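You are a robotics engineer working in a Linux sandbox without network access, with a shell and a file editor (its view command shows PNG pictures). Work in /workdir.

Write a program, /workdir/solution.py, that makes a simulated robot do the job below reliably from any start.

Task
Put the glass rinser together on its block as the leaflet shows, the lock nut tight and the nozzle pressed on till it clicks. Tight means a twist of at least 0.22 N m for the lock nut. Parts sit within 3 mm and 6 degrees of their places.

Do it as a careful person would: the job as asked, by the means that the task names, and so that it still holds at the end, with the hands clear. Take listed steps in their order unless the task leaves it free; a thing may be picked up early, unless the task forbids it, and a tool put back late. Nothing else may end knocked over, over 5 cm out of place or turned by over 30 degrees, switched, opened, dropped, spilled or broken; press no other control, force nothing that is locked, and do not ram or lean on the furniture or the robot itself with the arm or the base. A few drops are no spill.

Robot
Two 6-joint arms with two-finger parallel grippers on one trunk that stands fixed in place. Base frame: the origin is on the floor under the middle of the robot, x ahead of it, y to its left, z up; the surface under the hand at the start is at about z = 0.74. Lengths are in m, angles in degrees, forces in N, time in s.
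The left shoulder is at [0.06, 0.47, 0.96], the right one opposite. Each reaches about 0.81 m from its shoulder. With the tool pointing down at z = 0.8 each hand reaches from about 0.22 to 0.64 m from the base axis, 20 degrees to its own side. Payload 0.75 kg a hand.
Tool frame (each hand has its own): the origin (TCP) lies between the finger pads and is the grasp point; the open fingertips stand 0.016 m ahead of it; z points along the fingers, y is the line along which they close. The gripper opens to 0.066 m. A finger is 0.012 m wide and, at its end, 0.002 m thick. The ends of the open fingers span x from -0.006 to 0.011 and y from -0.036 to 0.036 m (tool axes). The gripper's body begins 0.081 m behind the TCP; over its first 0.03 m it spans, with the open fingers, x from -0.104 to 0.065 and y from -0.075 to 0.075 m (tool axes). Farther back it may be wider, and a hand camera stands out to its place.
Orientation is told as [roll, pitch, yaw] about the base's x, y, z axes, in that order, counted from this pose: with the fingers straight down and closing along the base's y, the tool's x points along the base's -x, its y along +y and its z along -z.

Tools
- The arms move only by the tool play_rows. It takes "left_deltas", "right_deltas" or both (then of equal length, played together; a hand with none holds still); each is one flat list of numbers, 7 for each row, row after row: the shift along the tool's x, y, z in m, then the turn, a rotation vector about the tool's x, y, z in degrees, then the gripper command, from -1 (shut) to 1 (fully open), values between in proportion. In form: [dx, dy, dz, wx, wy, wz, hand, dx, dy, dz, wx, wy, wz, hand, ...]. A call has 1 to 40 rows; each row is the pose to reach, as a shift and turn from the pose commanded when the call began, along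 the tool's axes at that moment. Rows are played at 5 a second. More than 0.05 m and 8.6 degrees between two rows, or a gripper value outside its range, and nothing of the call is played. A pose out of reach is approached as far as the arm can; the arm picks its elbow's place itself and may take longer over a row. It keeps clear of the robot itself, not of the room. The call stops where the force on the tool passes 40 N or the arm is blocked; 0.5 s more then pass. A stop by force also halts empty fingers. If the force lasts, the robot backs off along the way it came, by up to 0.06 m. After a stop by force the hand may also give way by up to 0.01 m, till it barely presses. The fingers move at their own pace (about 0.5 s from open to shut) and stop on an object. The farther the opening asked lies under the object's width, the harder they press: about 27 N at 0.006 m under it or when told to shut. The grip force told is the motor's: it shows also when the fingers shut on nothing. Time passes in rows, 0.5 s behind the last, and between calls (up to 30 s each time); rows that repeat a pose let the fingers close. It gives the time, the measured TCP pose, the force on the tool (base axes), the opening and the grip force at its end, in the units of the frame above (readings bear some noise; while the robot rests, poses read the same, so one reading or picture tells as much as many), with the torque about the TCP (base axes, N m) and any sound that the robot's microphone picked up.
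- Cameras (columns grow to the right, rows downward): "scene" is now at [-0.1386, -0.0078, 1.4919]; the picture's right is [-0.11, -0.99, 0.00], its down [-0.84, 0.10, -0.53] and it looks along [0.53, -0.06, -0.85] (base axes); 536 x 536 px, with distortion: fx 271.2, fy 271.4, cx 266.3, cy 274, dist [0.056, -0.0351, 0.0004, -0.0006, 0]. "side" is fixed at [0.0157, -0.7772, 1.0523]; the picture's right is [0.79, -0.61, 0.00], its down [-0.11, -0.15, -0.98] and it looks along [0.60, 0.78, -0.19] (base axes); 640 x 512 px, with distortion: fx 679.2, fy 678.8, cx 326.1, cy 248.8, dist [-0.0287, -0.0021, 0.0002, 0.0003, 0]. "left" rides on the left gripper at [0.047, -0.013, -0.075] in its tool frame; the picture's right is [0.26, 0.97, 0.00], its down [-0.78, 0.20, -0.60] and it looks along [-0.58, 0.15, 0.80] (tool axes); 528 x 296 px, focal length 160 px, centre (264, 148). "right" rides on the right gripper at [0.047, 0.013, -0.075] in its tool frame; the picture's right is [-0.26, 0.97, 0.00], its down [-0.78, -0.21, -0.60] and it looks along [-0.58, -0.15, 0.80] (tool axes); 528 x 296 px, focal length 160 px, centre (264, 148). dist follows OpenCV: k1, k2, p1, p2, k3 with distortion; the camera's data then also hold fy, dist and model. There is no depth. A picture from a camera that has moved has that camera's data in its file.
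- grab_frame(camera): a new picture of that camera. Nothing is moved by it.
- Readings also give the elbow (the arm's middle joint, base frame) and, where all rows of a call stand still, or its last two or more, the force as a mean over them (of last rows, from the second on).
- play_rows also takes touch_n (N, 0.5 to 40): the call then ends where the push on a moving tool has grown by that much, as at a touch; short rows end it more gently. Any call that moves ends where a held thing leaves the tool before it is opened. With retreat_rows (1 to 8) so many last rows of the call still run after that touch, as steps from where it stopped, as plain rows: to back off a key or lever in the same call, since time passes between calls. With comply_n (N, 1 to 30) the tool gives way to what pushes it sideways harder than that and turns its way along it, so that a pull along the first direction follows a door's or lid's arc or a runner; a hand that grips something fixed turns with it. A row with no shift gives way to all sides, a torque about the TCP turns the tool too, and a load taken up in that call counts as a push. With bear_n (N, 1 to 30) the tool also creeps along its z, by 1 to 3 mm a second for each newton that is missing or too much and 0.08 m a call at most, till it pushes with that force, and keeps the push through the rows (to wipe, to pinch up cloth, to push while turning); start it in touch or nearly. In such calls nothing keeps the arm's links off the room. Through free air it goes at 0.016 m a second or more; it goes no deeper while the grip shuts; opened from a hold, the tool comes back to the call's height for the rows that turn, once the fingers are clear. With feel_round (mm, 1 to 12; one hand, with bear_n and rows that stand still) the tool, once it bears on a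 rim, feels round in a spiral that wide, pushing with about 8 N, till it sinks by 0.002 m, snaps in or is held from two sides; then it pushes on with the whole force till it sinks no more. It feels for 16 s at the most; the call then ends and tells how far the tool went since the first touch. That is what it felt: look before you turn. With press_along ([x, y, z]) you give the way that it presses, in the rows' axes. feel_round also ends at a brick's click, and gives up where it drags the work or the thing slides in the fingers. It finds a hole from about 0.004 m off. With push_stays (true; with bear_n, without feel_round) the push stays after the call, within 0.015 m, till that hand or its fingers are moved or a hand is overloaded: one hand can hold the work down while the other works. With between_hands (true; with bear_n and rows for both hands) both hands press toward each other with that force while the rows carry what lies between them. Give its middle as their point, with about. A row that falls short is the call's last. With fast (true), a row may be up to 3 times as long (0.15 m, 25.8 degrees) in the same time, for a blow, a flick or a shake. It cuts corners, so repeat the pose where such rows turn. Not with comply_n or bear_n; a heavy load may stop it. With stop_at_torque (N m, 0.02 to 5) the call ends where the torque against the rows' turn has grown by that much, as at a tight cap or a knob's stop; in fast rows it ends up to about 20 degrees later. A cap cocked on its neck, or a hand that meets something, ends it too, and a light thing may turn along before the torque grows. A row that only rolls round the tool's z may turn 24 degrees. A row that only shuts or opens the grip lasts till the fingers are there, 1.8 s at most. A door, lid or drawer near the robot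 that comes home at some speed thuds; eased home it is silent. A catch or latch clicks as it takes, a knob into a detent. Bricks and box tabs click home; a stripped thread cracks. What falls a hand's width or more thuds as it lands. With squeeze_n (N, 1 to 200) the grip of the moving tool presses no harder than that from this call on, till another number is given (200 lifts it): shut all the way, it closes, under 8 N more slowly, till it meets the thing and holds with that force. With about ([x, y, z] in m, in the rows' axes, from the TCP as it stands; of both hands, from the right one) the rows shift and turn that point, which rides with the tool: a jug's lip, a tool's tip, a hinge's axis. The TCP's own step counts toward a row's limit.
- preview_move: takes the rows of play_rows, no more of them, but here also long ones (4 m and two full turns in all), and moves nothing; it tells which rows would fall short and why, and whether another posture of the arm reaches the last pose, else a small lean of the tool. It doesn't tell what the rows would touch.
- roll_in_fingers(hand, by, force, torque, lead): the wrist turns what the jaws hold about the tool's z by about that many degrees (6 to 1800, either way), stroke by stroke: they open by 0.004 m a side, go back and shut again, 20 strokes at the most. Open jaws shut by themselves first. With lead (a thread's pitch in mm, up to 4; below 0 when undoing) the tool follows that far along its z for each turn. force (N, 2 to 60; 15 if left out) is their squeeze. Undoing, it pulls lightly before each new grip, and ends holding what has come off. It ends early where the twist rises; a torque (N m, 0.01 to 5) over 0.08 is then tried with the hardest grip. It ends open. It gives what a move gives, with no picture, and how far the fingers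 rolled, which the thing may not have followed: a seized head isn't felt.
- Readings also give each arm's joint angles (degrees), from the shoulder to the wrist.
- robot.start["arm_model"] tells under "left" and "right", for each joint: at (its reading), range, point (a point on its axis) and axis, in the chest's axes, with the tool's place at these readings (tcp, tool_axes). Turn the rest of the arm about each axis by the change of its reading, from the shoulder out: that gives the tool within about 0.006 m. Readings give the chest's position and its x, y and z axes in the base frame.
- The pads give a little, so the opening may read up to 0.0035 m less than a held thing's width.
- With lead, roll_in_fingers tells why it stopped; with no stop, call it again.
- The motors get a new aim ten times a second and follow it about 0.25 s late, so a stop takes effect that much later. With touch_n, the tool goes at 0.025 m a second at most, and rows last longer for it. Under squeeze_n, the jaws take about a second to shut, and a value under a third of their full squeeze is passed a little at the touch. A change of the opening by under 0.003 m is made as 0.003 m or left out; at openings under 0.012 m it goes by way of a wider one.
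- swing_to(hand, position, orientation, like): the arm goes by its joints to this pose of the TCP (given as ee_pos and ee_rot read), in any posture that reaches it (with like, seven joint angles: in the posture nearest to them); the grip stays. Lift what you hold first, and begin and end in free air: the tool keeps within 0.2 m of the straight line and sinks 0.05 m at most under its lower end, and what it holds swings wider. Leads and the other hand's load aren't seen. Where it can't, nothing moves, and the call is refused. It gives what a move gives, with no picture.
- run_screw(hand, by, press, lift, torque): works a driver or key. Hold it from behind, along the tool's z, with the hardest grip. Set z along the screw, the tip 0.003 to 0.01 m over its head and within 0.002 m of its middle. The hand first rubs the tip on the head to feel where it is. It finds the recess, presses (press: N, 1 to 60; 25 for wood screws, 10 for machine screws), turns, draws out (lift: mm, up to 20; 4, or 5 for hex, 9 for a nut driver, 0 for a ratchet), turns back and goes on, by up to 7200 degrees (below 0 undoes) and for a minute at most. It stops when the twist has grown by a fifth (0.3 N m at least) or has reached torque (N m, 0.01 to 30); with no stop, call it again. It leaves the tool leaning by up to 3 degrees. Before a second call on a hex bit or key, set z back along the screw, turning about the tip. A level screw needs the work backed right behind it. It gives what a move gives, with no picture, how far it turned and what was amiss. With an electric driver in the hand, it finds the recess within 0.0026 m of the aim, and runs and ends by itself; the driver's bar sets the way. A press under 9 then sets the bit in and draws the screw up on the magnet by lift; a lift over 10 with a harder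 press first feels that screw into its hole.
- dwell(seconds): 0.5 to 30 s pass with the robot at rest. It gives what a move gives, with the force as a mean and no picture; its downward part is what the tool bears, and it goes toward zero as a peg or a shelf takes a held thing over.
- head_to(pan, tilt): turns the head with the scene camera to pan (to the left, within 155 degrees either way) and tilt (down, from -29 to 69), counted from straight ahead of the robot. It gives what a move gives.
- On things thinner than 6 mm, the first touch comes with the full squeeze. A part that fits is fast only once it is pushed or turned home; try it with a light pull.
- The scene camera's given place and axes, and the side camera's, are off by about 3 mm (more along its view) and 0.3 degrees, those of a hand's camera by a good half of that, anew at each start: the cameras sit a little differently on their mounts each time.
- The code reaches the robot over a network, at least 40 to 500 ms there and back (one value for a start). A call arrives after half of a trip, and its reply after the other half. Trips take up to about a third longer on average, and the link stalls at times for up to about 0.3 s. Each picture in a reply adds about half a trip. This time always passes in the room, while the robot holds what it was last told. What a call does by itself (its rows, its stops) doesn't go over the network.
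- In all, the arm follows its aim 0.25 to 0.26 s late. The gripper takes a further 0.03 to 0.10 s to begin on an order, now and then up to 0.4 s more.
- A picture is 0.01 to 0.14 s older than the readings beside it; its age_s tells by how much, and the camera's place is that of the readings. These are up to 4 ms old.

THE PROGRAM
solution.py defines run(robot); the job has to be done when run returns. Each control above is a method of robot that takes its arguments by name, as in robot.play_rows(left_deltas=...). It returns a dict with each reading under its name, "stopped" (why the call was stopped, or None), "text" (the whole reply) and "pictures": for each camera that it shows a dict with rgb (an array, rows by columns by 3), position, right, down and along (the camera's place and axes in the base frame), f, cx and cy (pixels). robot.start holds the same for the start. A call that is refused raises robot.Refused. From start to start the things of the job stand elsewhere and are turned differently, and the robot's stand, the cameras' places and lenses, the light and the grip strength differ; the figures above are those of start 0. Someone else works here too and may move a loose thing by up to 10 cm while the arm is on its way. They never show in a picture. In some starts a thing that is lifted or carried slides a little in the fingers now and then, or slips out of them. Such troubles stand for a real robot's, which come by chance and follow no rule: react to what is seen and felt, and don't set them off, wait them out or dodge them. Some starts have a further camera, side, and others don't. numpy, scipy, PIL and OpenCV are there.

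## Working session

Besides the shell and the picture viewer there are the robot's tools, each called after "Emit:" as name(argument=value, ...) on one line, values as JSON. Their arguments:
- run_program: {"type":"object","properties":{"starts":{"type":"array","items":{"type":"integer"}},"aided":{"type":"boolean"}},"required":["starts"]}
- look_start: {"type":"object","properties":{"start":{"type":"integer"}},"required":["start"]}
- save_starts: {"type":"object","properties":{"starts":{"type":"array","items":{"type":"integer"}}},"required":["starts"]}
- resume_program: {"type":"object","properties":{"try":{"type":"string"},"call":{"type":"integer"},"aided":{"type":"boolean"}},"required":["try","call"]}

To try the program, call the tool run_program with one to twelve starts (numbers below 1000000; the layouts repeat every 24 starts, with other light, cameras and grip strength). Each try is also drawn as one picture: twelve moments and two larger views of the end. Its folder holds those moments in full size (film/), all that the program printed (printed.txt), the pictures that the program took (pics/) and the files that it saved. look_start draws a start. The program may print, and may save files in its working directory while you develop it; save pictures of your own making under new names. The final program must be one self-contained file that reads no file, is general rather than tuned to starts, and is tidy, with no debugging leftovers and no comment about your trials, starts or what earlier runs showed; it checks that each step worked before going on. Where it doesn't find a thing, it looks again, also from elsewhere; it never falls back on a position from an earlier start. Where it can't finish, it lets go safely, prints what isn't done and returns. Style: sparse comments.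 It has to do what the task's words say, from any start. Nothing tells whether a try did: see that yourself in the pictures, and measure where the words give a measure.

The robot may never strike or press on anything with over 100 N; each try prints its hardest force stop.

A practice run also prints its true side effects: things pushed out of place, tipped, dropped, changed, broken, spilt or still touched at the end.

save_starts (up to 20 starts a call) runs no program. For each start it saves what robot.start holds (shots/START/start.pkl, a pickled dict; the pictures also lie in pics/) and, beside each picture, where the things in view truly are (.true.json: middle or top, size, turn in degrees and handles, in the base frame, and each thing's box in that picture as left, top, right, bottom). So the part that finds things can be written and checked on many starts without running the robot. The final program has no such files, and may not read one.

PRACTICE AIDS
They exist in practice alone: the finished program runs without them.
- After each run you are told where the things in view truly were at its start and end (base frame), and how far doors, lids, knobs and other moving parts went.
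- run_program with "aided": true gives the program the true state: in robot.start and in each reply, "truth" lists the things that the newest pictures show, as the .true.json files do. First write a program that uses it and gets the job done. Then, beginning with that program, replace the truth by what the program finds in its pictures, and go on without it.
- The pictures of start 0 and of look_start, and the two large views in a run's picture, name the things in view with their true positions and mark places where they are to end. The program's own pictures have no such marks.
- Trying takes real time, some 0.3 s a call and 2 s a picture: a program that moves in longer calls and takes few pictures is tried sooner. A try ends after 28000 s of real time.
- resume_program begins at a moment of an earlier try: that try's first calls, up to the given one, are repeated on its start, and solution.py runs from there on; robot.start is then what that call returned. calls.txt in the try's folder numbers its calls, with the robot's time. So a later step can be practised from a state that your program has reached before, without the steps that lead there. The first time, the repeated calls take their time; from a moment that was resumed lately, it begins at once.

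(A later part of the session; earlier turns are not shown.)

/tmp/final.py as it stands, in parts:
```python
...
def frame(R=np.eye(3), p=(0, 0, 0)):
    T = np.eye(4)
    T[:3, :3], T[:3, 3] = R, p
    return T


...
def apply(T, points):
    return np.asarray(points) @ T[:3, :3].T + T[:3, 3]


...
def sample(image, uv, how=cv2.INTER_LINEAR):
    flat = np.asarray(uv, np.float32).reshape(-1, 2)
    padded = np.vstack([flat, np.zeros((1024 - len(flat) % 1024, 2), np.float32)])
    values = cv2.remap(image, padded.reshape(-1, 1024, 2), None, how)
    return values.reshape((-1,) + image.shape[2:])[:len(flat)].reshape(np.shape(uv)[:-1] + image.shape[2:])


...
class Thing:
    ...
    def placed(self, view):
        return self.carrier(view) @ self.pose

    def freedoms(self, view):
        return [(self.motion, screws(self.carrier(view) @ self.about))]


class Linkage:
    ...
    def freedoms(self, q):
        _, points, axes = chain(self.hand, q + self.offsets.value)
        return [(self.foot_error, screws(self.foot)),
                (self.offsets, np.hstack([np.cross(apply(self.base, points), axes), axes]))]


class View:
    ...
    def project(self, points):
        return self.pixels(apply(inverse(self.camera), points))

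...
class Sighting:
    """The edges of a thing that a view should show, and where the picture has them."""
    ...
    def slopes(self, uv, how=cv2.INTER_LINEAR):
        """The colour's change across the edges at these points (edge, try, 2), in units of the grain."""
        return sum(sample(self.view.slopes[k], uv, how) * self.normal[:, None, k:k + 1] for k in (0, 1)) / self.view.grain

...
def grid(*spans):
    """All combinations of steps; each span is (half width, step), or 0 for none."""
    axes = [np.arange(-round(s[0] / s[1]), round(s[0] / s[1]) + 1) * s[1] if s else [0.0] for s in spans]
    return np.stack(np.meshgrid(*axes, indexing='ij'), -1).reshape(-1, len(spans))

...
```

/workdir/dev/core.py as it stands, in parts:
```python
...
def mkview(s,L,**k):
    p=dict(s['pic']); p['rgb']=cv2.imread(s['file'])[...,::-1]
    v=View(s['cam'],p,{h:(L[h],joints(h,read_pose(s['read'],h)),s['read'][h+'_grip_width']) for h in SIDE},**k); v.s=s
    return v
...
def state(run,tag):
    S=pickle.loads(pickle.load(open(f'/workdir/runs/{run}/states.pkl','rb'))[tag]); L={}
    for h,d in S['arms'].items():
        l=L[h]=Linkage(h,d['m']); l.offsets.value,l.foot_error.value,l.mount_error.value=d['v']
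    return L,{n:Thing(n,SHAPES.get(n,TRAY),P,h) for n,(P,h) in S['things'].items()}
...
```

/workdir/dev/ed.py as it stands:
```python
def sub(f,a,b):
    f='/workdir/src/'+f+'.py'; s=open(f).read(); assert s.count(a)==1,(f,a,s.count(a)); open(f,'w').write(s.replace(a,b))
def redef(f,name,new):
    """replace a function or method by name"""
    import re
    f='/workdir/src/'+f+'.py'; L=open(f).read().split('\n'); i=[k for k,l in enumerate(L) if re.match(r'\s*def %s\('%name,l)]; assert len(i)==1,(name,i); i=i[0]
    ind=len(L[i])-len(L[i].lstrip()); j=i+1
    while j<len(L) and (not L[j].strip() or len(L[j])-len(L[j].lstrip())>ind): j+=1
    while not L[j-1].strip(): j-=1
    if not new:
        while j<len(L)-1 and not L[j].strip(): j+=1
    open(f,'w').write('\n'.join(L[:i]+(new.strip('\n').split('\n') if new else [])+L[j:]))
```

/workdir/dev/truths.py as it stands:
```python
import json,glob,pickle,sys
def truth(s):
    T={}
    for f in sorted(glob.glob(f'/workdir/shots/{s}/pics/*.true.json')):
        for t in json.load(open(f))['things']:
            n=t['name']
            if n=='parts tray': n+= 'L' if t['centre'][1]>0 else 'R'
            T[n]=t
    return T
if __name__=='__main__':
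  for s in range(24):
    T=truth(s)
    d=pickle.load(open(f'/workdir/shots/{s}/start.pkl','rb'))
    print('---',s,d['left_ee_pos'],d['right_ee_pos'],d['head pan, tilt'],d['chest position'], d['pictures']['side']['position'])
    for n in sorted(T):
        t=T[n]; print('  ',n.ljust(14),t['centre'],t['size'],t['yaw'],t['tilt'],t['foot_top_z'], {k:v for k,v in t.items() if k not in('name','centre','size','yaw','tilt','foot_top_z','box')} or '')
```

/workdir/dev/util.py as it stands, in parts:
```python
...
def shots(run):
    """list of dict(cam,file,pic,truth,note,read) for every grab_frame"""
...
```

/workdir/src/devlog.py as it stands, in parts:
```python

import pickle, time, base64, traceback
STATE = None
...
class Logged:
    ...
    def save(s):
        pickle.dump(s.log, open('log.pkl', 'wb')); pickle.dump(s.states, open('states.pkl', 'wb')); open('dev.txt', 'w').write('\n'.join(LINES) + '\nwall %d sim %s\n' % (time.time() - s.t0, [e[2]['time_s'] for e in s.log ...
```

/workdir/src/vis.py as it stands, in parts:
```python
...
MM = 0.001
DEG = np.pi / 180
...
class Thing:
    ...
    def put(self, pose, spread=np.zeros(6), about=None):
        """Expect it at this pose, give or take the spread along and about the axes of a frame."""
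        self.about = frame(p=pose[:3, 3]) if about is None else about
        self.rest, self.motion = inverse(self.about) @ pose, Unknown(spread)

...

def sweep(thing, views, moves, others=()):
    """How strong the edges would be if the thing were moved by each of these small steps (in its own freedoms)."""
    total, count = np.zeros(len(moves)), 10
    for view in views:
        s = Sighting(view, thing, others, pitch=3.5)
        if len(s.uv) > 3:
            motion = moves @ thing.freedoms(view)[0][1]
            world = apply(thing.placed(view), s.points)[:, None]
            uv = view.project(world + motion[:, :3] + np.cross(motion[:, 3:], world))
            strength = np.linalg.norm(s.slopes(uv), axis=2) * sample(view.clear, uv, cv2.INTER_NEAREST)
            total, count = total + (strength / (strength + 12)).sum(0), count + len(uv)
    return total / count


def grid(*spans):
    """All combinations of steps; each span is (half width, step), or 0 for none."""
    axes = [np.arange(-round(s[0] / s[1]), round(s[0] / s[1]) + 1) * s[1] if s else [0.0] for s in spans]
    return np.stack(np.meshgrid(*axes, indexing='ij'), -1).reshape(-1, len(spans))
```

Emit:
run_program(starts=[144,145,146,147,148,149,133,135,136,137,138,139], aided=true)

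```text
start 144: the program ran to its end; ended at 1223 s after 588 calls; force stops 0; side effects: none; picture: runs/054_start144/film.png
truly, at the start (base frame, m): holding block middle [0.502, -0.051, 0.76], turned -92.0 degrees; valve body middle [0.458, 0.085, 0.769], turned -90.0 degrees; valve ball middle [0.579, 0.32, 0.746], turned -176.0 degrees; valve spring middle [0.523, 0.303, 0.749], turned -96.0 degrees; plunger middle [0.443, 0.169, 0.771], turned 10.0 degrees; rubber seal middle [0.538, 0.157, 0.755], turned -90.0 degrees; drip dish middle [0.599, -0.31, 0.754], turned -92.0 degrees; fibre washer middle [0.538, 0.079, 0.754], turned -90.0 degrees; rubber boot middle [0.437, 0.263, 0.752], turned -60.0 degrees; press star middle [0.482, -0.213, 0.76], turned -92.0 degrees; lock nut middle [0.643, 0.244, 0.75], turned -95.0 degrees; spray nozzle middle [0.469, -0.325, 0.756], turned -92.0 degrees; parts tray middle [0.538, 0.155, 0.748], turned -90.0 degrees; parts tray middle [0.546, -0.267, 0.751], turned -92.0 degrees
truly, at the end (base frame, m): holding block middle [0.496, -0.037, 0.76], turned -93.0 degrees; valve body middle [0.495, -0.037, 0.791], turned -94.0 degrees; valve ball middle [0.495, -0.038, 0.776], turned 134.0 degrees; valve spring middle [0.496, -0.037, 0.791], turned -122.0 degrees; plunger middle [0.496, -0.036, 0.827], turned -2.0 degrees; rubber seal middle [0.496, -0.037, 0.798], turned -151.0 degrees; drip dish middle [0.495, -0.038, 0.81], turned -53.0 degrees; fibre washer middle [0.495, -0.037, 0.805], turned -62.0 degrees; rubber boot middle [0.495, -0.036, 0.827], turned -40.0 degrees; press star middle [0.499, -0.036, 0.84], turned -27.0 degrees; lock nut middle [0.495, -0.037, 0.813], turned -125.0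 degrees; spray nozzle middle [0.496, -0.034, 0.856], turned -47.0 degrees; parts tray middle [0.546, -0.267, 0.751], turned -92.0 degrees; parts tray middle [0.538, 0.156, 0.748], turned -90.0 degrees

start 145: the program ran to its end; ended at 1371 s after 593 calls; force stops 0; side effects: none; picture: runs/054_start145/film.png
truly, at the start (base frame, m): holding block middle [0.511, 0.049, 0.76], turned -92.0 degrees; valve body middle [0.477, 0.183, 0.769], turned -56.0 degrees; valve ball middle [0.582, 0.268, 0.75], turned -23.0 degrees; valve spring middle [0.559, 0.423, 0.749], turned 87.0 degrees; plunger middle [0.423, 0.304, 0.771], turned 132.0 degrees; rubber seal middle [0.538, 0.257, 0.755], turned -90.0 degrees; drip dish middle [0.594, -0.2, 0.754], turned -88.0 degrees; fibre washer middle [0.538, 0.179, 0.754], turned -90.0 degrees; rubber boot middle [0.396, 0.396, 0.748], turned 135.0 degrees; press star middle [0.47, -0.113, 0.76], turned -88.0 degrees; lock nut middle [0.579, 0.339, 0.75], turned -144.0 degrees; spray nozzle middle [0.465, -0.225, 0.756], turned -88.0 degrees; parts tray middle [0.538, 0.255, 0.748], turned -90.0 degrees; parts tray middle [0.538, -0.162, 0.751], turned -88.0 degrees
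truly, at the end (base frame, m): holding block middle [0.508, 0.038, 0.76], turned -83.0 degrees; valve body middle [0.508, 0.038, 0.791], turned -84.0 degrees; valve ball middle [0.508, 0.039, 0.776], turned -100.0 degrees; valve spring middle [0.508, 0.039, 0.791], turned 7.0 degrees; plunger middle [0.507, 0.037, 0.827], turned 96.0 degrees; rubber seal middle [0.508, 0.038, 0.798], turned -157.0 degrees; drip dish middle [0.508, 0.038, 0.81], turned -47.0 degrees; fibre washer middle [0.508, 0.038, 0.805], turned -67.0 degrees; rubber boot middle [0.507, 0.037, 0.827], turned 67.0 degrees; press star middle [0.504, 0.034, 0.839], turned -142.0 degrees; lock nut middle [0.508, 0.038, 0.813], turned 159.0 degrees; spray nozzle middle [0.506, 0.036, 0.856], turned -64.0 degrees; parts tray middle [0.538, 0.255, 0.748], turned -90.0 degrees; parts tray middle [0.538, -0.162, 0.751], turned -88.0 degrees

start 146: the program ran to its end; ended at 1122 s after 534 calls; force stops 0; side effects: none; picture: runs/054_start146/film.png
truly, at the start (base frame, m): holding block middle [0.483, 0.09, 0.76], turned 11.0 degrees; valve body middle [0.591, 0.405, 0.769], turned 143.0 degrees; valve ball middle [0.495, 0.394, 0.75], turned 151.0 degrees; valve spring middle [0.447, 0.243, 0.753], turned 145.0 degrees; plunger middle [0.653, 0.234, 0.771], turned -23.0 degrees; rubber seal middle [0.538, 0.307, 0.755], turned -90.0 degrees; drip dish middle [0.599, -0.169, 0.754], turned -89.0 degrees; fibre washer middle [0.538, 0.229, 0.754], turned -90.0 degrees; rubber boot middle [0.643, 0.324, 0.752], turned -95.0 degrees; press star middle [0.477, -0.079, 0.76], turned -89.0 degrees; lock nut middle [0.468, 0.47, 0.746], turned -30.0 degrees; spray nozzle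 middle [0.47, -0.19, 0.756], turned -89.0 degrees; parts tray middle [0.544, -0.129, 0.751], turned -89.0 degrees
truly, at the end (base frame, m): holding block middle [0.481, 0.082, 0.76], turned 8.0 degrees; valve body middle [0.481, 0.082, 0.791], turned 67.0 degrees; valve ball middle [0.481, 0.083, 0.776], turned 94.0 degrees; valve spring middle [0.48, 0.082, 0.791], turned 86.0 degrees; plunger middle [0.48, 0.081, 0.827], turned -79.0 degrees; rubber seal middle [0.481, 0.083, 0.798], turned -154.0 degrees; drip dish middle [0.481, 0.082, 0.81], turned -34.0 degrees; fibre washer middle [0.481, 0.082, 0.805], turned -66.0 degrees; rubber boot middle [0.48, 0.081, 0.827], turned -120.0 degrees; press star middle [0.48, 0.077, 0.839], turned -79.0 degrees; lock nut middle [0.481, 0.082, 0.813], turned -104.0 degrees; spray nozzle middle [0.479, 0.08, 0.856], turned -65.0 degrees; parts tray middle [0.538, 0.305, 0.748], turned -90.0 degrees; parts tray middle [0.544, -0.129, 0.751], turned -89.0 degrees

start 147: the program ran to its end; ended at 1176 s after 561 calls; force stops 0; side effects: none; picture: runs/054_start147/film.png
truly, at the start (base frame, m): holding block middle [0.462, 0.035, 0.76], turned -88.0 degrees; valve body middle [0.629, 0.265, 0.769], turned 142.0 degrees; valve ball middle [0.44, 0.286, 0.75], turned 61.0 degrees; valve spring middle [0.613, 0.202, 0.753], turned -159.0 degrees; plunger middle [0.61, 0.367, 0.771], turned 166.0 degrees; rubber seal middle [0.538, 0.257, 0.755], turned -90.0 degrees; drip dish middle [0.601, -0.216, 0.754], turned -87.0 degrees; fibre washer middle [0.538, 0.179, 0.754], turned -90.0 degrees; rubber boot middle [0.449, 0.419, 0.748], turned -179.0 degrees; press star middle [0.476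, -0.13, 0.76], turned -87.0 degrees; lock nut middle [0.616, 0.423, 0.746], turned 20.0 degrees; spray nozzle middle [0.472, -0.242, 0.756], turned -87.0 degrees; parts tray middle [0.544, -0.178, 0.751], turned -87.0 degrees; parts tray middle [0.538, 0.255, 0.748], turned -90.0 degrees
truly, at the end (base frame, m): holding block middle [0.457, 0.023, 0.76], turned -89.0 degrees; valve body middle [0.456, 0.023, 0.791], turned 91.0 degrees; valve ball middle [0.455, 0.023, 0.776], turned 14.0 degrees; valve spring middle [0.456, 0.023, 0.791], turned 173.0 degrees; plunger middle [0.457, 0.023, 0.827], turned 92.0 degrees; rubber seal middle [0.457, 0.024, 0.798], turned -150.0 degrees; drip dish middle [0.456, 0.023, 0.81], turned -4.0 degrees; fibre washer middle [0.456, 0.024, 0.805], turned -62.0 degrees; rubber boot middle [0.457, 0.023, 0.827], turned 122.0 degrees; press star middle [0.456, 0.022, 0.84], turned -145.0 degrees; lock nut middle [0.456, 0.023, 0.813], turned -37.0 degrees; spray nozzle middle [0.459, 0.024, 0.856], turned -55.0 degrees; parts tray middle [0.538, 0.255, 0.748], turned -90.0 degrees; parts tray middle [0.544, -0.178, 0.751], turned -87.0 degrees

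start 148: the program ran to its end; ended at 1170 s after 556 calls; force stops 0; side effects: none; picture: runs/054_start148/film.png
truly, at the start (base frame, m): holding block middle [0.529, 0.097, 0.76], turned 100.0 degrees; valve body middle [0.439, 0.231, 0.769], turned -18.0 degrees; valve ball middle [0.417, 0.315, 0.75], turned 58.0 degrees; valve spring middle [0.498, 0.405, 0.753], turned -155.0 degrees; plunger middle [0.611, 0.34, 0.771], turned -175.0 degrees; rubber seal middle [0.538, 0.307, 0.755], turned -90.0 degrees; drip dish middle [0.593, -0.165, 0.754], turned -90.0 degrees; fibre washer middle [0.538, 0.229, 0.754], turned -90.0 degrees; rubber boot middle [0.472, 0.468, 0.748], turned -173.0 degrees; press star middle [0.472, -0.073, 0.76], turned -90.0 degrees; lock nut middle [0.608, 0.277, 0.75], turned 61.0 degrees; spray nozzle middle [0.463, -0.185, 0.756], turned -90.0 degrees; parts tray middle [0.538, 0.305, 0.748], turned -90.0 degrees; parts tray middle [0.538, -0.125, 0.751], turned -90.0 degrees; glass rinser leaflet middle [0.811, 0.186, 0.873], turned -88.0 degrees
truly, at the end (base frame, m): holding block middle [0.528, 0.085, 0.76], turned 101.0 degrees; valve body middle [0.528, 0.085, 0.791], turned -79.0 degrees; valve ball middle [0.528, 0.084, 0.776], turned -17.0 degrees; valve spring middle [0.528, 0.086, 0.791], turned -165.0 degrees; plunger middle [0.527, 0.086, 0.827], turned 135.0 degrees; rubber seal middle [0.527, 0.085, 0.798], turned -155.0 degrees; drip dish middle [0.527, 0.084, 0.81], turned -37.0 degrees; fibre washer middle [0.527, 0.085, 0.805], turned -68.0 degrees; rubber boot middle [0.527, 0.085, 0.827], turned 134.0 degrees; press star middle [0.528, 0.083, 0.84], turned -62.0 degrees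; lock nut middle [0.528, 0.085, 0.813], turned 5.0 degrees; spray nozzle middle [0.525, 0.087, 0.856], turned -58.0 degrees; parts tray middle [0.538, 0.305, 0.748], turned -90.0 degrees; parts tray middle [0.538, -0.125, 0.751], turned -90.0 degrees

start 149: the program ran to its end; ended at 1248 s after 570 calls; force stops 0; side effects: none; picture: runs/054_start149/film.png
truly, at the start (base frame, m): holding block middle [0.513, 0.04, 0.76], turned -90.0 degrees; valve body middle [0.488, 0.326, 0.769], turned 148.0 degrees; valve ball middle [0.478, 0.184, 0.75], turned 66.0 degrees; valve spring middle [0.664, 0.255, 0.753], turned 102.0 degrees; plunger middle [0.499, 0.428, 0.767], turned -4.0 degrees; rubber seal middle [0.538, 0.257, 0.755], turned -90.0 degrees; drip dish middle [0.593, -0.206, 0.754], turned -91.0 degrees; fibre washer middle [0.538, 0.179, 0.754], turned -90.0 degrees; rubber boot middle [0.556, 0.424, 0.748], turned -40.0 degrees; press star middle [0.474, -0.112, 0.76], turned -91.0 degrees; lock nut middle [0.63, 0.317, 0.75], turned 159.0 degrees; spray nozzle middle [0.462, -0.223, 0.756], turned -91.0 degrees; parts tray middle [0.539, -0.165, 0.751], turned -91.0 degrees; parts tray middle [0.538, 0.255, 0.748], turned -90.0 degrees
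truly, at the end (base frame, m): holding block middle [0.509, 0.027, 0.76], turned -94.0 degrees; valve body middle [0.509, 0.027, 0.791], turned 86.0 degrees; valve ball middle [0.508, 0.028, 0.776], turned 54.0 degrees; valve spring middle [0.509, 0.027, 0.791], turned -6.0 degrees; plunger middle [0.509, 0.026, 0.827], turned -63.0 degrees; rubber seal middle [0.509, 0.027, 0.798], turned -159.0 degrees; drip dish middle [0.508, 0.027, 0.81], turned -62.0 degrees; fibre washer middle [0.509, 0.027, 0.805], turned -71.0 degrees; rubber boot middle [0.509, 0.026, 0.827], turned -100.0 degrees; press star middle [0.507, 0.022, 0.839], turned -137.0 degrees; lock nut middle [0.509, 0.027, 0.813], turned 101.0 degrees; spray nozzle middle [0.51, 0.024, 0.856], turned -42.0 degrees; parts tray middle [0.538, 0.255, 0.748], turned -90.0 degrees; parts tray middle [0.539, -0.165, 0.751], turned -91.0 degrees

start 133: the program ran to its end; ended at 1271 s after 569 calls; force stops 0; side effects: none; picture: runs/054_start133/film.png
truly, at the start (base frame, m): holding block middle [0.489, -0.062, 0.76], turned -81.0 degrees; valve body middle [0.403, 0.316, 0.765], turned 1.0 degrees; valve spring middle [0.416, 0.249, 0.753], turned 47.0 degrees; plunger middle [0.547, 0.323, 0.767], turned -56.0 degrees; rubber seal middle [0.538, 0.157, 0.755], turned -90.0 degrees; drip dish middle [0.593, -0.315, 0.754], turned -90.0 degrees; fibre washer middle [0.538, 0.079, 0.754], turned -90.0 degrees; rubber boot middle [0.486, 0.225, 0.752], turned 43.0 degrees; press star middle [0.472, -0.223, 0.76], turned -90.0 degrees; lock nut middle [0.61, 0.133, 0.75], turned -108.0 degrees; spray nozzle middle [0.463, -0.335, 0.756], turned -90.0 degrees; parts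 tray middle [0.538, -0.275, 0.751], turned -90.0 degrees; parts tray middle [0.538, 0.155, 0.748], turned -90.0 degrees
truly, at the end (base frame, m): holding block middle [0.484, -0.05, 0.76], turned -86.0 degrees; valve body middle [0.484, -0.05, 0.791], turned -26.0 degrees; valve spring middle [0.484, -0.05, 0.791], turned 7.0 degrees; plunger middle [0.482, -0.05, 0.827], turned -84.0 degrees; rubber seal middle [0.484, -0.051, 0.798], turned -146.0 degrees; drip dish middle [0.484, -0.051, 0.81], turned -51.0 degrees; fibre washer middle [0.484, -0.05, 0.805], turned -60.0 degrees; rubber boot middle [0.482, -0.05, 0.827], turned 18.0 degrees; press star middle [0.484, -0.052, 0.84], turned -35.0 degrees; lock nut middle [0.484, -0.05, 0.813], turned -140.0 degrees; spray nozzle middle [0.481, -0.05, 0.856], turned -44.0 degrees; parts tray middle [0.538, -0.275, 0.751], turned -90.0 degrees; parts tray middle [0.538, 0.155, 0.748], turned -90.0 degrees

start 135: the program did not end by itself; ended at 591 s after 251 calls; force stops 0; side effects: gr dish is still touched; picture: runs/054_start135/film.png
truly, at the start (base frame, m): holding block middle [0.487, -0.057, 0.76], turned -90.0 degrees; valve body middle [0.458, 0.323, 0.765], turned -132.0 degrees; valve ball middle [0.605, 0.219, 0.75], turned 35.0 degrees; valve spring middle [0.52, 0.262, 0.753], turned 34.0 degrees; plunger middle [0.64, 0.323, 0.767], turned -133.0 degrees; rubber seal middle [0.538, 0.157, 0.755], turned -90.0 degrees; drip dish middle [0.583, -0.326, 0.754], turned -96.0 degrees; fibre washer middle [0.538, 0.079, 0.754], turned -90.0 degrees; rubber boot middle [0.624, 0.09, 0.752], turned -174.0 degrees; press star middle [0.471, -0.223, 0.76], turned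 -96.0 degrees; lock nut middle [0.55, 0.311, 0.746], turned 80.0 degrees; spray nozzle middle [0.451, -0.333, 0.756], turned -96.0 degrees; parts tray middle [0.538, 0.155, 0.748], turned -90.0 degrees; parts tray middle [0.532, -0.281, 0.751], turned -96.0 degrees
truly, at the end (base frame, m): holding block middle [0.341, -0.001, 0.76], turned -92.0 degrees; valve body middle [0.341, -0.001, 0.791], turned -153.0 degrees; valve ball middle [0.341, -0.003, 0.776], turned -4.0 degrees; valve spring middle [0.341, -0.001, 0.791], turned 57.0 degrees; plunger middle [0.341, 0.0, 0.827], turned 177.0 degrees; rubber seal middle [0.341, -0.001, 0.798], turned -150.0 degrees; drip dish middle [0.34, -0.001, 0.816], turned -51.0 degrees; fibre washer middle [0.538, 0.079, 0.754], turned -90.0 degrees; rubber boot middle [0.624, 0.09, 0.752], turned -174.0 degrees; press star middle [0.471, -0.223, 0.76], turned -96.0 degrees; lock nut middle [0.55, 0.311, 0.746], turned 80.0 degrees; spray nozzle middle [0.451, -0.333, 0.756], turned -96.0 degrees; parts tray middle [0.538, 0.155, 0.748], turned -90.0 degrees; parts tray middle [0.532, -0.281, 0.751], turned -96.0 degrees; glass rinser leaflet middle [0.81, -0.065, 0.873], turned -85.0 degrees

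start 136: the program ran to its end; ended at 1160 s after 541 calls; force stops 0; side effects: none; picture: runs/054_start136/film.png
truly, at the start (base frame, m): holding block middle [0.581, 0.037, 0.76], turned 169.0 degrees; valve body middle [0.578, 0.417, 0.765], turned 160.0 degrees; valve spring middle [0.491, 0.226, 0.753], turned -122.0 degrees; plunger middle [0.425, 0.327, 0.771], turned -116.0 degrees; rubber seal middle [0.538, 0.257, 0.755], turned -90.0 degrees; drip dish middle [0.593, -0.215, 0.754], turned -90.0 degrees; fibre washer middle [0.538, 0.179, 0.754], turned -90.0 degrees; rubber boot middle [0.58, 0.335, 0.752], turned 145.0 degrees; press star middle [0.472, -0.123, 0.76], turned -90.0 degrees; lock nut middle [0.62, 0.249, 0.75], turned 170.0 degrees; spray nozzle middle [0.463, -0.235, 0.756], turned -90.0 degrees; parts tray middle [0.538, 0.255, 0.748], turned -90.0 degrees; parts tray middle [0.538, -0.175, 0.751], turned -90.0 degrees
truly, at the end (base frame, m): holding block middle [0.575, 0.019, 0.76], turned 164.0 degrees; valve body middle [0.574, 0.019, 0.791], turned 104.0 degrees; valve spring middle [0.574, 0.018, 0.791], turned 160.0 degrees; plunger middle [0.573, 0.018, 0.827], turned 163.0 degrees; rubber seal middle [0.575, 0.019, 0.798], turned -162.0 degrees; drip dish middle [0.574, 0.019, 0.81], turned -64.0 degrees; fibre washer middle [0.575, 0.019, 0.805], turned -74.0 degrees; rubber boot middle [0.573, 0.019, 0.827], turned 84.0 degrees; press star middle [0.571, 0.015, 0.839], turned -104.0 degrees; lock nut middle [0.574, 0.019, 0.813], turned 105.0 degrees; spray nozzle middle [0.571, 0.018, 0.856], turned -69.0 degrees; parts tray middle [0.536, 0.255, 0.748], turned -90.0 degrees; parts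 tray middle [0.538, -0.175, 0.751], turned -90.0 degrees

start 137: the program ran to its end; ended at 1388 s after 579 calls; force stops 0; side effects: none; picture: runs/054_start137/film.png
truly, at the start (base frame, m): holding block middle [0.503, -0.059, 0.76], turned -78.0 degrees; valve body middle [0.532, 0.326, 0.765], turned -85.0 degrees; valve ball middle [0.486, 0.089, 0.75], turned 75.0 degrees; valve spring middle [0.625, 0.262, 0.753], turned 5.0 degrees; plunger middle [0.663, 0.089, 0.771], turned -90.0 degrees; rubber seal middle [0.538, 0.157, 0.755], turned -90.0 degrees; drip dish middle [0.602, -0.32, 0.754], turned -91.0 degrees; fibre washer middle [0.538, 0.079, 0.754], turned -90.0 degrees; rubber boot middle [0.577, 0.254, 0.752], turned -125.0 degrees; press star middle [0.482, -0.227, 0.76], turned -91.0 degrees; lock nut middle [0.62, 0.161, 0.75], turned 137.0 degrees; spray nozzle middle [0.472, -0.338, 0.756], turned -91.0 degrees; parts tray middle [0.548, -0.279, 0.751], turned -91.0 degrees; parts tray middle [0.538, 0.155, 0.748], turned -90.0 degrees
truly, at the end (base frame, m): holding block middle [0.496, -0.046, 0.76], turned -76.0 degrees; valve body middle [0.496, -0.046, 0.791], turned -136.0 degrees; valve ball middle [0.497, -0.047, 0.776], turned 57.0 degrees; valve spring middle [0.496, -0.047, 0.791], turned 9.0 degrees; plunger middle [0.495, -0.046, 0.827], turned -107.0 degrees; rubber seal middle [0.496, -0.046, 0.798], turned -81.0 degrees; drip dish middle [0.496, -0.046, 0.81], turned -54.0 degrees; fibre washer middle [0.496, -0.046, 0.805], turned -62.0 degrees; rubber boot middle [0.495, -0.045, 0.827], turned -139.0 degrees; press star middle [0.496, -0.048, 0.84], turned -56.0 degrees; lock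 nut middle [0.496, -0.046, 0.813], turned 95.0 degrees; spray nozzle middle [0.493, -0.045, 0.856], turned -60.0 degrees; parts tray middle [0.547, -0.279, 0.751], turned -91.0 degrees; parts tray middle [0.538, 0.155, 0.748], turned -90.0 degrees

start 138: the program ran to its end; ended at 1374 s after 553 calls; force stops 0; side effects: none; picture: runs/054_start138/film.png
truly, at the start (base frame, m): holding block middle [0.452, -0.068, 0.76], turned 83.0 degrees; valve body middle [0.468, 0.183, 0.769], turned 97.0 degrees; valve spring middle [0.412, 0.263, 0.753], turned 162.0 degrees; plunger middle [0.516, 0.295, 0.767], turned 116.0 degrees; rubber seal middle [0.538, 0.157, 0.755], turned -90.0 degrees; drip dish middle [0.593, -0.315, 0.754], turned -90.0 degrees; fibre washer middle [0.538, 0.079, 0.754], turned -90.0 degrees; rubber boot middle [0.651, 0.184, 0.752], turned -45.0 degrees; press star middle [0.472, -0.223, 0.76], turned -90.0 degrees; lock nut middle [0.615, 0.251, 0.75], turned 164.0 degrees; spray nozzle middle [0.463, -0.335, 0.756], turned -90.0 degrees; parts tray middle [0.538, -0.275, 0.751], turned -90.0 degrees; parts tray middle [0.538, 0.155, 0.748], turned -90.0 degrees
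truly, at the end (base frame, m): holding block middle [0.451, -0.059, 0.76], turned 66.0 degrees; valve body middle [0.45, -0.059, 0.791], turned 66.0 degrees; valve spring middle [0.45, -0.059, 0.791], turned -144.0 degrees; plunger middle [0.45, -0.058, 0.827], turned 46.0 degrees; rubber seal middle [0.45, -0.059, 0.798], turned -79.0 degrees; drip dish middle [0.45, -0.058, 0.81], turned -49.0 degrees; fibre washer middle [0.45, -0.059, 0.805], turned -58.0 degrees; rubber boot middle [0.45, -0.058, 0.827], turned -111.0 degrees; press star middle [0.451, -0.06, 0.84], turned -58.0 degrees; lock nut middle [0.45, -0.059, 0.813], turned 168.0 degrees; spray nozzle middle [0.449, -0.056, 0.856], turned -50.0 degrees; parts tray middle [0.538, -0.275, 0.751], turned -90.0 degrees; parts tray middle [0.538, 0.155, 0.748], turned -90.0 degrees

start 139: the program ran to its end; ended at 1239 s after 576 calls; force stops 0; side effects: none; picture: runs/054_start139/film.png
truly, at the start (base frame, m): holding block middle [0.512, 0.044, 0.76], turned -90.0 degrees; valve body middle [0.651, 0.257, 0.769], turned 179.0 degrees; valve ball middle [0.448, 0.286, 0.75], turned -54.0 degrees; valve spring middle [0.497, 0.413, 0.749], turned 94.0 degrees; plunger middle [0.449, 0.411, 0.767], turned -119.0 degrees; rubber seal middle [0.538, 0.257, 0.755], turned -90.0 degrees; drip dish middle [0.593, -0.215, 0.754], turned -90.0 degrees; fibre washer middle [0.538, 0.179, 0.754], turned -90.0 degrees; rubber boot middle [0.58, 0.425, 0.748], turned -63.0 degrees; press star middle [0.472, -0.123, 0.76], turned -90.0 degrees; lock nut middle [0.62, 0.205, 0.75], turned -90.0 degrees; spray nozzle middle [0.463, -0.235, 0.756], turned -90.0 degrees; parts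 tray middle [0.538, 0.255, 0.748], turned -90.0 degrees; parts tray middle [0.538, -0.175, 0.751], turned -90.0 degrees
truly, at the end (base frame, m): holding block middle [0.508, 0.032, 0.76], turned -97.0 degrees; valve body middle [0.508, 0.032, 0.791], turned 143.0 degrees; valve ball middle [0.509, 0.032, 0.776], turned -105.0 degrees; valve spring middle [0.507, 0.032, 0.791], turned 16.0 degrees; plunger middle [0.506, 0.031, 0.827], turned 173.0 degrees; rubber seal middle [0.508, 0.032, 0.798], turned -156.0 degrees; drip dish middle [0.507, 0.031, 0.81], turned -60.0 degrees; fibre washer middle [0.508, 0.032, 0.805], turned -70.0 degrees; rubber boot middle [0.506, 0.031, 0.827], turned -121.0 degrees; press star middle [0.502, 0.029, 0.839], turned -147.0 degrees; lock nut middle [0.508, 0.032, 0.813], turned -139.0 degrees; spray nozzle middle [0.505, 0.031, 0.856], turned -63.0 degrees; parts tray middle [0.538, 0.255, 0.748], turned -90.0 degrees; parts tray middle [0.538, -0.175, 0.751], turned -90.0 degrees
```

```bash
cd /workdir/dev; python3 sum.py 054 500; cd ../runs/054_start135; ls; cat printed.txt; tail -5 calls.txt; tail -12 dev.txt | cut -c1-250
```

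```text
== 133 (L13) wall 1911 sim 1271.2 | 
== 135 (L15) wall 607 sim 557.1 | 
== 136 (L16) wall 1627 sim 1159.9 | 
   put_the_block_back ! 529 left hand out of reach, approached as far as the arm can: row 30 (
== 137 (L17) wall 2011 sim 1387.5 | 
   body: the block has been moved
== 138 (L18) wall 1967 sim 1374.0 | 
== 139 (L19) wall 1856 sim 1239.3 | 
   CAUGHT washer; CAUGHT star
== 144 (L0) wall 1851 sim 1223.0 | 
   CAUGHT nozzle
== 145 (L1) wall 1928 sim 1370.8 | 
   CAUGHT seal; boot: the boot has been moved
== 146 (L2) wall 1600 sim 1122.2 | 
== 147 (L3) wall 1731 sim 1176.5 | 
   CAUGHT seal; dish: the dish has been moved; check_the_rinser: the nozzle is not in its place x2
== 148 (L4) wall 1711 sim 1170.5 | 
== 149 (L5) wall 1811 sim 1247.6 | 
   nozzle: the nozzle has been moved
calls.txt
dev.txt
film
film.png
log.pkl
pics
printed.txt
solution.py
states.pkl
247 581.4 s play_rows
248 582.7 s play_rows
249 589.4 s play_rows
250 590.9 s play_rows
251 591.1 s grab_frame
  stack plunger 0.6426 at [342   0 827] err [ 4.7 -1.3 -0. ] tilt 2/2
  stack seal 0.8637 at [341   0 798] err [ 5.1 -1.9 -0. ] tilt 0/0
  found dish at [ 583 -326  754] err [ 4.5 -2.3  0.9] tilt 0/0 69,60
  hold cost 0.1229 clear, slant, lean, q5, opening, pad 6.903 0 0 -1.325 16 [ 10.5 -59.7  10. ]
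  over dish 0.5668 at [ 583 -326  754] err [ 4.5 -2.5  0.9] tilt 0/0
    settle [-0.2  1.   0.9] trim [ 0.1 -0.5 -0.5]
    settle [-0.4 -0.  -0.2] trim [ 0.3 -0.5 -0.3]
  at dish at [ 583 -326  754] err [ 4.3 -2.2  0.9] tilt 0/0
  grip 2.3 33
  in hand [ 2.9 -0.1  2.8  2.3 -0.8 -0. ] 0.555 at [ 580 -328  775] err [ 5.4 -1.6 -1.1] tilt 2/4
STATE dish_held 237 t 557.1
wall 607 sim 557.1
```

```bash
cd /workdir/dev; cat util.py | head -60; cat core.py | head -20; cat nozh.py | head -40; ls ../runs/054_start135/pics | tail -4
```

```text
import sys,pickle,glob,json,os
sys.path.insert(0,'/workdir/src'); sys.path.insert(0,'/workdir/dev')
from kin import *
np.set_printoptions(precision=4,suppress=True,linewidth=180)
def load(run): return pickle.load(open(f'/workdir/runs/{run}/log.pkl','rb'))
def camT(p): return frame(np.array([p['right'],p['down'],p['along']]).T,p['position'])
def montage(ims,cols,out='/workdir/dev/m.png',scale=1):
    ims=[cv2.imread(i) if isinstance(i,str) else i for i in ims]
    if scale!=1: ims=[cv2.resize(i,None,fx=scale,fy=scale,interpolation=cv2.INTER_CUBIC if scale>1 else cv2.INTER_AREA) for i in ims]
    h=max(i.shape[0] for i in ims); w=max(i.shape[1] for i in ims)
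    ims=[cv2.copyMakeBorder(i,0,h-i.shape[0],0,w-i.shape[1],cv2.BORDER_CONSTANT) for i in ims]
    while len(ims)%cols: ims.append(np.zeros_like(ims[0]))
    cv2.imwrite(out,np.vstack([np.hstack(ims[i:i+cols]) for i in range(0,len(ims),cols)]))
def label(im,t):
    im=im.copy(); cv2.putText(im,t,(3,14),0,0.45,(0,0,0),3); cv2.putText(im,t,(3,14),0,0.45,(0,255,255),1); return im
def plot(series,w=620,h=260,title='',lines=True):
    im=np.full((h,w,3),255,np.uint8); cols=[(200,0,0),(0,0,220),(0,150,0),(0,140,220),(150,0,150),(0,0,0),(150,150,0),(120,120,120)]
    X=np.concatenate([np.asarray(s[0],float) for s in series]); Y=np.concatenate([np.asarray(s[1],float) for s in series])
    x0,x1,y0,y1=X.min(),X.max()+1e-9,Y.min(),Y.max()+1e-9
    def ticks(a,b):
        st=10**np.floor(np.log10((b-a)/2)); st*=1 if (b-a)/st<8 else 2
        return np.arange(np.ceil(a/st)*st,b,st)
    fx=lambda x:int(40+(x-x0)/(x1-x0)*(w-50)); fy=lambda y:int(h-20-(y-y0)/(y1-y0)*(h-35))
    for t in ticks(x0,x1): cv2.line(im,(fx(t),0),(fx(t),h-15),(225,225,225)); cv2.putText(im,f'{t:.4g}' if abs(t)>1e-9 else '0',(fx(t)-8,h-4),0,0.35,(0,0,0))
    for t in ticks(y0,y1): cv2.line(im,(35,fy(t)),(w,fy(t)),(225,225,225)); cv2.putText(im,f'{t:.4g}' if abs(t)>1e-9 else '0',(1,fy(t)+4),0,0.35,(0,0,0))
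    for i,s in enumerate(series):
        P=[(fx(a),fy(b)) for a,b in zip(s[0],s[1])]
        if lines: cv2.polylines(im,[np.array(P)],False,cols[i%8],1,cv2.LINE_AA)
        for p in P: cv2.circle(im,p,2,cols[i%8],-1)
    cv2.putText(im,title,(45,12),0,0.45,(0,0,0)); return im
def shots(run):
    """list of dict(cam,file,pic,truth,note,read) for every grab_frame"""
    log=load(run); files=sorted(glob.glob(f'/workdir/runs/{run}/pics/*.png'),key=lambda f:int(os.path.basename(f).split('_')[0])); files=[f for f in files if not os.path.basename(f).startswith('000_')]
    out=[]; last=log[0][2]
    grabs=[i for i,e in enumerate(log) if e[0]=='grab_frame']
    files=files[len(files)-len(grabs):]
    for i,(n,k,r,note) in enumerate(log):
        if 'left_ee_pos' in r: last=r
        if n=='grab_frame':
            f=files[len(out)]; c=k['camera']; assert c in f
            out.append(dict(cam=c,file=f,pic=r['pictures'][c],truth={t['name']+('' if t['name']!='parts tray' else 'LR'[t['centre'][1]<0]):t for t in r.get('truth',[])},note=note,read=last,call=i))
    return out
def project(p,X,C=None):
    C=camT(p) if C is None else C
    x=apply(inverse(C),X); return x[...,:2]/x[...,2:]*p['f']+[p['cx'],p['cy']]
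def crop(im,c,r,size):
    M=np.array([[size/2/r,0,size/2-c[0]*size/2/r],[0,size/2/r,size/2-c[1]*size/2/r]])
    return cv2.warpAffine(im,M,(size,size),flags=cv2.INTER_CUBIC)
from util import *
import truths
for _f in ('vis','shapes','search'): exec(compile(open(f'/workdir/src/{_f}.py').read(),f'/workdir/src/{_f}.py','exec'))
NAMES={'holding block':'block','valve body':'body','valve ball':'ball','valve spring':'spring','plunger':'plunger','rubber seal':'seal','drip dish':'dish','fibre washer':'washer','lock nut':'nut','rubber boot':'boot','press star':'star','spray nozzle':'nozzle','parts trayL':'trayL','parts trayR':'trayR'}
def linkages(start):
    out={}
    for h in SIDE:
        am=start['arm_model'][h]; T=frame(np.array(am['tool_axes']).T,np.array(am['tcp'])+[0,0,.96]); M=inverse(T)@camT(start['pictures'][h])
        M[:3,:3]=Rotation.from_matrix(M[:3,:3]).as_matrix(); out[h]=Linkage(h,M)
    return out
def mkview(s,L,**k):
    p=dict(s['pic']); p['rgb']=cv2.imread(s['file'])[...,::-1]
    v=View(s['cam'],p,{h:(L[h],joints(h,read_pose(s['read'],h)),s['read'][h+'_grip_width']) for h in SIDE},**k); v.s=s
    return v
def show(v,things,others=(),sc=2,box=None,mask=False,gamma=0.8):
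    im=(255*(v.rgb[...,::-1]/255)**gamma).astype(np.uint8)
    if mask: im[v.clear==0]//=2; im[v.clear==0,2]+=50
    x0,y0=0,0
    if box is not None:
        c,r=box; x0,y0=int(c[0]-r),int(c[1]-r); im=cv2.warpAffine(im,np.float32([[1,0,-x0],[0,1,-y0]]),(2*r,2*r))
from core import *
PAD=np.array([1,0,12.6])*MM; R=[]
for d in sorted(glob.glob('/workdir/runs/05[01]_start*')):
    run=os.path.basename(d); st=pickle.load(open(d+'/states.pkl','rb'))
    if 'nozzle_held' not in st: continue
    L,TH=state(run,'nozzle_held'); H=TH['nozzle']; ed=TH['dish'].middle-pickle.loads(st['nozzle_held'])['truth']['dish']['centre']
    for s in [s for s in shots(run) if s['note'].get('tag')=='nozzle_held'][:2]:
        v=mkview(s,L); r=[]
        for sp in ([(14.5,8.4)],[(14.5,8.4),(20.3,5.9)]):
            t=Thing('nozzle',Shape([(0,0,8.4),(14.5,0,8.4),(23,0,2)],spheres=sp,faint=[(1,1),(2,1)]),H.pose,'right'); t.put(H.pose,[.5*MM,.4*MM,MM,DEG,1.5*DEG,0],frame(p=PAD))
            mv=grid((MM,.6*MM),0,(2*MM,MM),0,(3*DEG,2*DEG),0); t.motion.value=mv[sweep(t,[v],mv).argmax()]; adjust([(v,t)],[t.motion],(3,2,1.5,1.2))
            r+=[*((apply(t.placed(v),UP*.012)-s['truth']['spray nozzle']['centre']-ed*[1,1,0])/MM),agreement(t,[v],[])]
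        R.append(r)
print(np.mean(R,0).round(2),np.std(R,0).round(2),np.min(R,0).round(2),sep='\n')
279_right.json
279_right.png
290_right.json
290_right.png
```

```bash
cd /workdir/dev; cat > mem.py <<'E'
from core import *
import tracemalloc,time
PAD=np.array([1,0,12.6])*MM; run='054_start135'
L,TH=state(run,'dish_held'); t=TH['dish']; v=mkview(shots(run)[-1],L)
t.put(t.pose,[3.5*MM,1.2*MM,5*MM,*np.radians((4,3,0))],frame(p=PAD))
mv=grid((7*MM,.6*MM),0,(10*MM,MM),(8*DEG,.7*DEG),(6*DEG,2*DEG),0); k=int(sys.argv[1]); print(len(mv))
tracemalloc.start(); t0=time.time(); sweep(t,[v],mv[::k]); print('peak MB',tracemalloc.get_traced_memory()[1]/1e6*k,'s',(time.time()-t0)*k)
E
python3 mem.py 8; cd ../src; cat > /tmp/e5.py <<'E'
exec(open('../dev/ed.py').read())
redef('vis','sweep','''
def sweep(thing, views, moves, others=()):
    """How strong the edges would be if the thing were moved by each of these small steps (in its own freedoms)."""
    total, count = np.zeros(len(moves)), 10
    for view in views:
        s = Sighting(view, thing, others, pitch=3.5)
        if len(s.uv) > 3:
            motions = moves @ thing.freedoms(view)[0][1]
            world = apply(thing.placed(view), s.points)[:, None]
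            for batch in np.array_split(np.arange(len(moves)), len(moves) // 500 + 1):
                uv = view.project(world + motions[batch, :3] + np.cross(motions[batch, 3:], world))
                strength = np.linalg.norm(s.slopes(uv), axis=2) * sample(view.clear, uv, cv2.INTER_NEAREST)
                total[batch] += (strength / (strength + 12)).sum(0)
            count += len(s.uv)
    return total / count
''')
sub('devlog',"'\\nwall %d sim %s\\n' % (time.time() - s.t0,","'\\nMB %d wall %d sim %s\\n' % (resource.getrusage(0).ru_maxrss / 1024, time.time() - s.t0,")
sub('devlog',"import pickle, time,","import resource, pickle, time,")
E
python3 /tmp/e5.py; cd ../dev; python3 mem.py 1; python3 - <<'E'
import cv2,glob,numpy as np
f=sorted(glob.glob('/workdir/runs/054_start135/pics/*right.png'))[-4:]
ims=[cv2.imread(x) for x in f]; cv2.imwrite('/workdir/dev/m.png',np.vstack([np.hstack(ims[:2]),np.hstack(ims[2:])]))
E
```

```text
Traceback (most recent call last):
  File "/workdir/dev/mem.py", line 4, in <module>
    L,TH=state(run,'dish_held'); t=TH['dish']; v=mkview(shots(run)[-1],L)
                                                        ~~~~~^^^^^
  File "/workdir/dev/util.py", line 40, in shots
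    f=files[len(out)]; c=k['camera']; assert c in f
                                             ^^^^^^
AssertionError
Traceback (most recent call last):
  File "/workdir/dev/mem.py", line 4, in <module>
    L,TH=state(run,'dish_held'); t=TH['dish']; v=mkview(shots(run)[-1],L)
                                                        ~~~~~^^^^^
  File "/workdir/dev/util.py", line 40, in shots
    f=files[len(out)]; c=k['camera']; assert c in f
                                             ^^^^^^
AssertionError
```

View /workdir/dev/m.png

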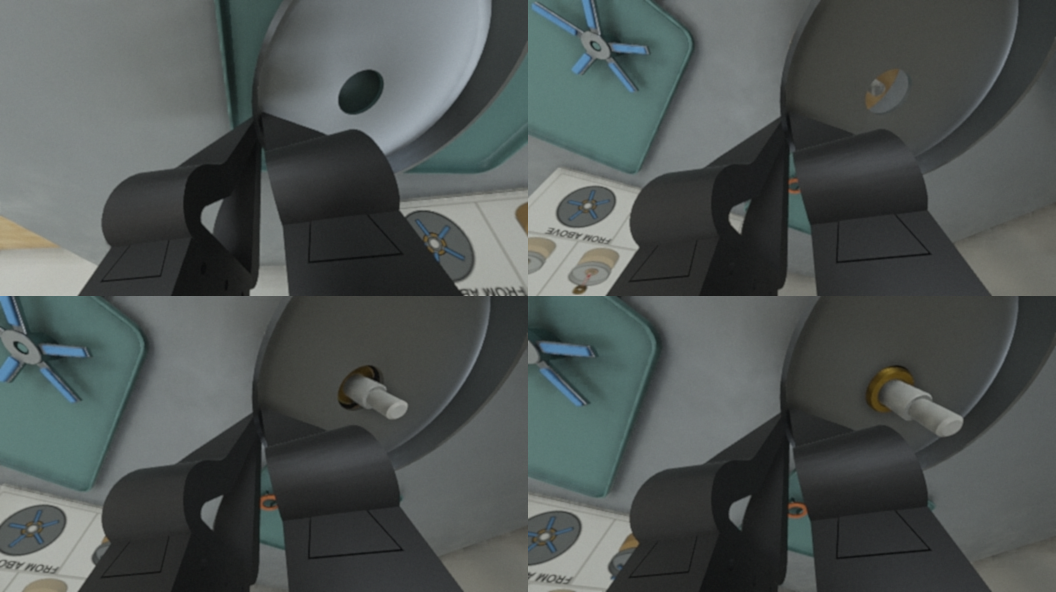

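```bash
cd /workdir/dev; cat > mem.py <<'E'
from core import *
import tracemalloc,time
PAD=np.array([1,0,12.6])*MM; run='054_start133'
L,TH=state(run,'dish_held'); t=TH['dish']; v=mkview([s for s in shots(run) if s['note'].get('tag')=='dish_held'][2],L)
t.put(t.pose,[3.5*MM,1.2*MM,5*MM,*np.radians((4,3,0))],frame(p=PAD))
mv=grid((7*MM,.6*MM),0,(10*MM,MM),(8*DEG,.7*DEG),(6*DEG,2*DEG),0); k=int(sys.argv[1]); print(len(mv))
if k>1:
    s=open('/workdir/bak/052/vis.py').read(); exec(s[s.index('def sweep'):s.index('def grid')])
tracemalloc.start(); t0=time.time(); sweep(t,[v],mv[::k]); print('peak MB',tracemalloc.get_traced_memory()[1]/1e6*k,'s',(time.time()-t0)*k)
E
python3 mem.py 8; python3 mem.py 1; cd ..; grep -h "SEATED? nozzle" runs/054_start147/dev.txt | cut -c1-140;  sed -n '/STATE body /,/STATE ball /p' runs/054_start137/dev.txt | grep -v "settle\|in hand" | cut -c1-150 | head -20
```

```text
84525
peak MB 1035.960664 s 2.257863998413086
84525
peak MB 13.102622 s 1.680046558380127
  SEATED? nozzle 0.7135 0.7675 tint 0.83524257 high 8.395 at [459  24 856] err [-5.1  1.4  7.9] tilt 3/4
  SEATED? nozzle 0.56 0.7242 tint 0.82175195 high 8.473 at [459  24 856] err [-5.1  1.6  8. ] tilt 3/4
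  SEATED? nozzle 0.5714 0.7636 tint 0.82492334 high 6.686 at [459  24 856] err [-4.4  0.9  6.2] tilt 3/4
STATE body 57 t 171.6
  widest 0.09513 [11.9 -9.7 -0. ]
MISHAP the block has been moved
  NOT found block <block [336, -81, 760] [740, 780] t0 y-75.0> 10,27
  found block at [336 -81 760] err [1.4 3.6 0.5] tilt 0/0 yawerr 1 68,75
  over block 0.3445 at [336 -81 760] err [1.4 3.6 0.5] tilt 0/0 yawerr 1
  spread 0 16 0.1 [-0.2 -0.7 -0.5]
  drawn 16.3 0 [ 8.6 -9.6  0.3]
  found block at [342  -1 760] err [0.3 3.5 0.8] tilt 0/0 yawerr 3 70,76
  widest 0.4934 [ 0.8  0.1 -0. ]
  stack block 0.5756 at [342  -1 760] err [0.8 4.  0.8] tilt 0/0 yawerr 3
  found body at [532 326 765] err [-1.5  5.5  1.3] tilt 0/0 yawerr 1 77,53 33,37 32,34L
  hold cost 0.2401 clear, slant, lean, q5, opening, pad 31.59 0 0 -2.396 37 [ 0. -0. 37.]
  over body 0.7009 at [532 326 765] err [-1.3  5.8  1.3] tilt 0/0 yawerr 1
  at body at [532 326 765] err [-1.3  5.   1.3] tilt 0/0 yawerr 1
  grip 23.8 23.2
STATE body_held 111 t 328.1
  down 9 short -1.172 [-0.7  0.1 -1.3] [0.3, -0.1, 0.2] <body [342, -1, 795] [770, 821] t2 y-133.0> <block [342, -1, 760] [740, 780] t0 y-74.0>
  SEATED? body 0.8034 0.8034 tint 0.6600403 high -0.2712 at [342  -1 791] err [ 1.   3.4 -0.3] tilt 1/0 yawerr -2
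  widest 0.3041 [ 0.  -0.9 -0. ]
```

```bash
cd /workdir; grep -l "def straighten" bak/*/job.py; sed -n '/def straighten/,/^    # ---/p' bak/050/job.py; for d in runs/050_start10[2-6]; do sed -n '/STATE straighten/,$p' $d/dev.txt | grep -v "settle\|stack" | cut -c1-220 | head -6; done; grep -l -i "straight\|nozzle" src/exp*.py
```

```text
bak/028/job.py
bak/040/job.py
bak/045/job.py
bak/050/job.py
    def straighten(self):
        """Pressing may leave the plunger leaning in its bore; stand it up by the nozzle."""
        for roll in (0, 90 * DEG, 0):
            self.view_stack()
            self.follow_stack()
            say('  lean', (self.bench['nozzle'].middle - self.axis)[:2] / MM, *[tr(n) for n in ('nut', 'boot', 'plunger', 'star', 'nozzle')])  # dev
            if near(self.axis, 3.5 * MM, self.bench['nozzle'].middle):
                return
            self.straddle(self.axis + UP * 0.109, roll, 0.03, 0.5 * MM)
            self.arm.grip(0, squeeze_n=15)
            self.let_go()

    # ------------------------------------------------------------ the whole
src/exp11.py
src/exp12.py
src/exp13.py
src/exp16.py
src/exp17.py
src/exp18.py
src/exp19.py
src/exp20.py
src/exp3.py
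src/exp6.py
src/exp8.py
src/exp9.py
```

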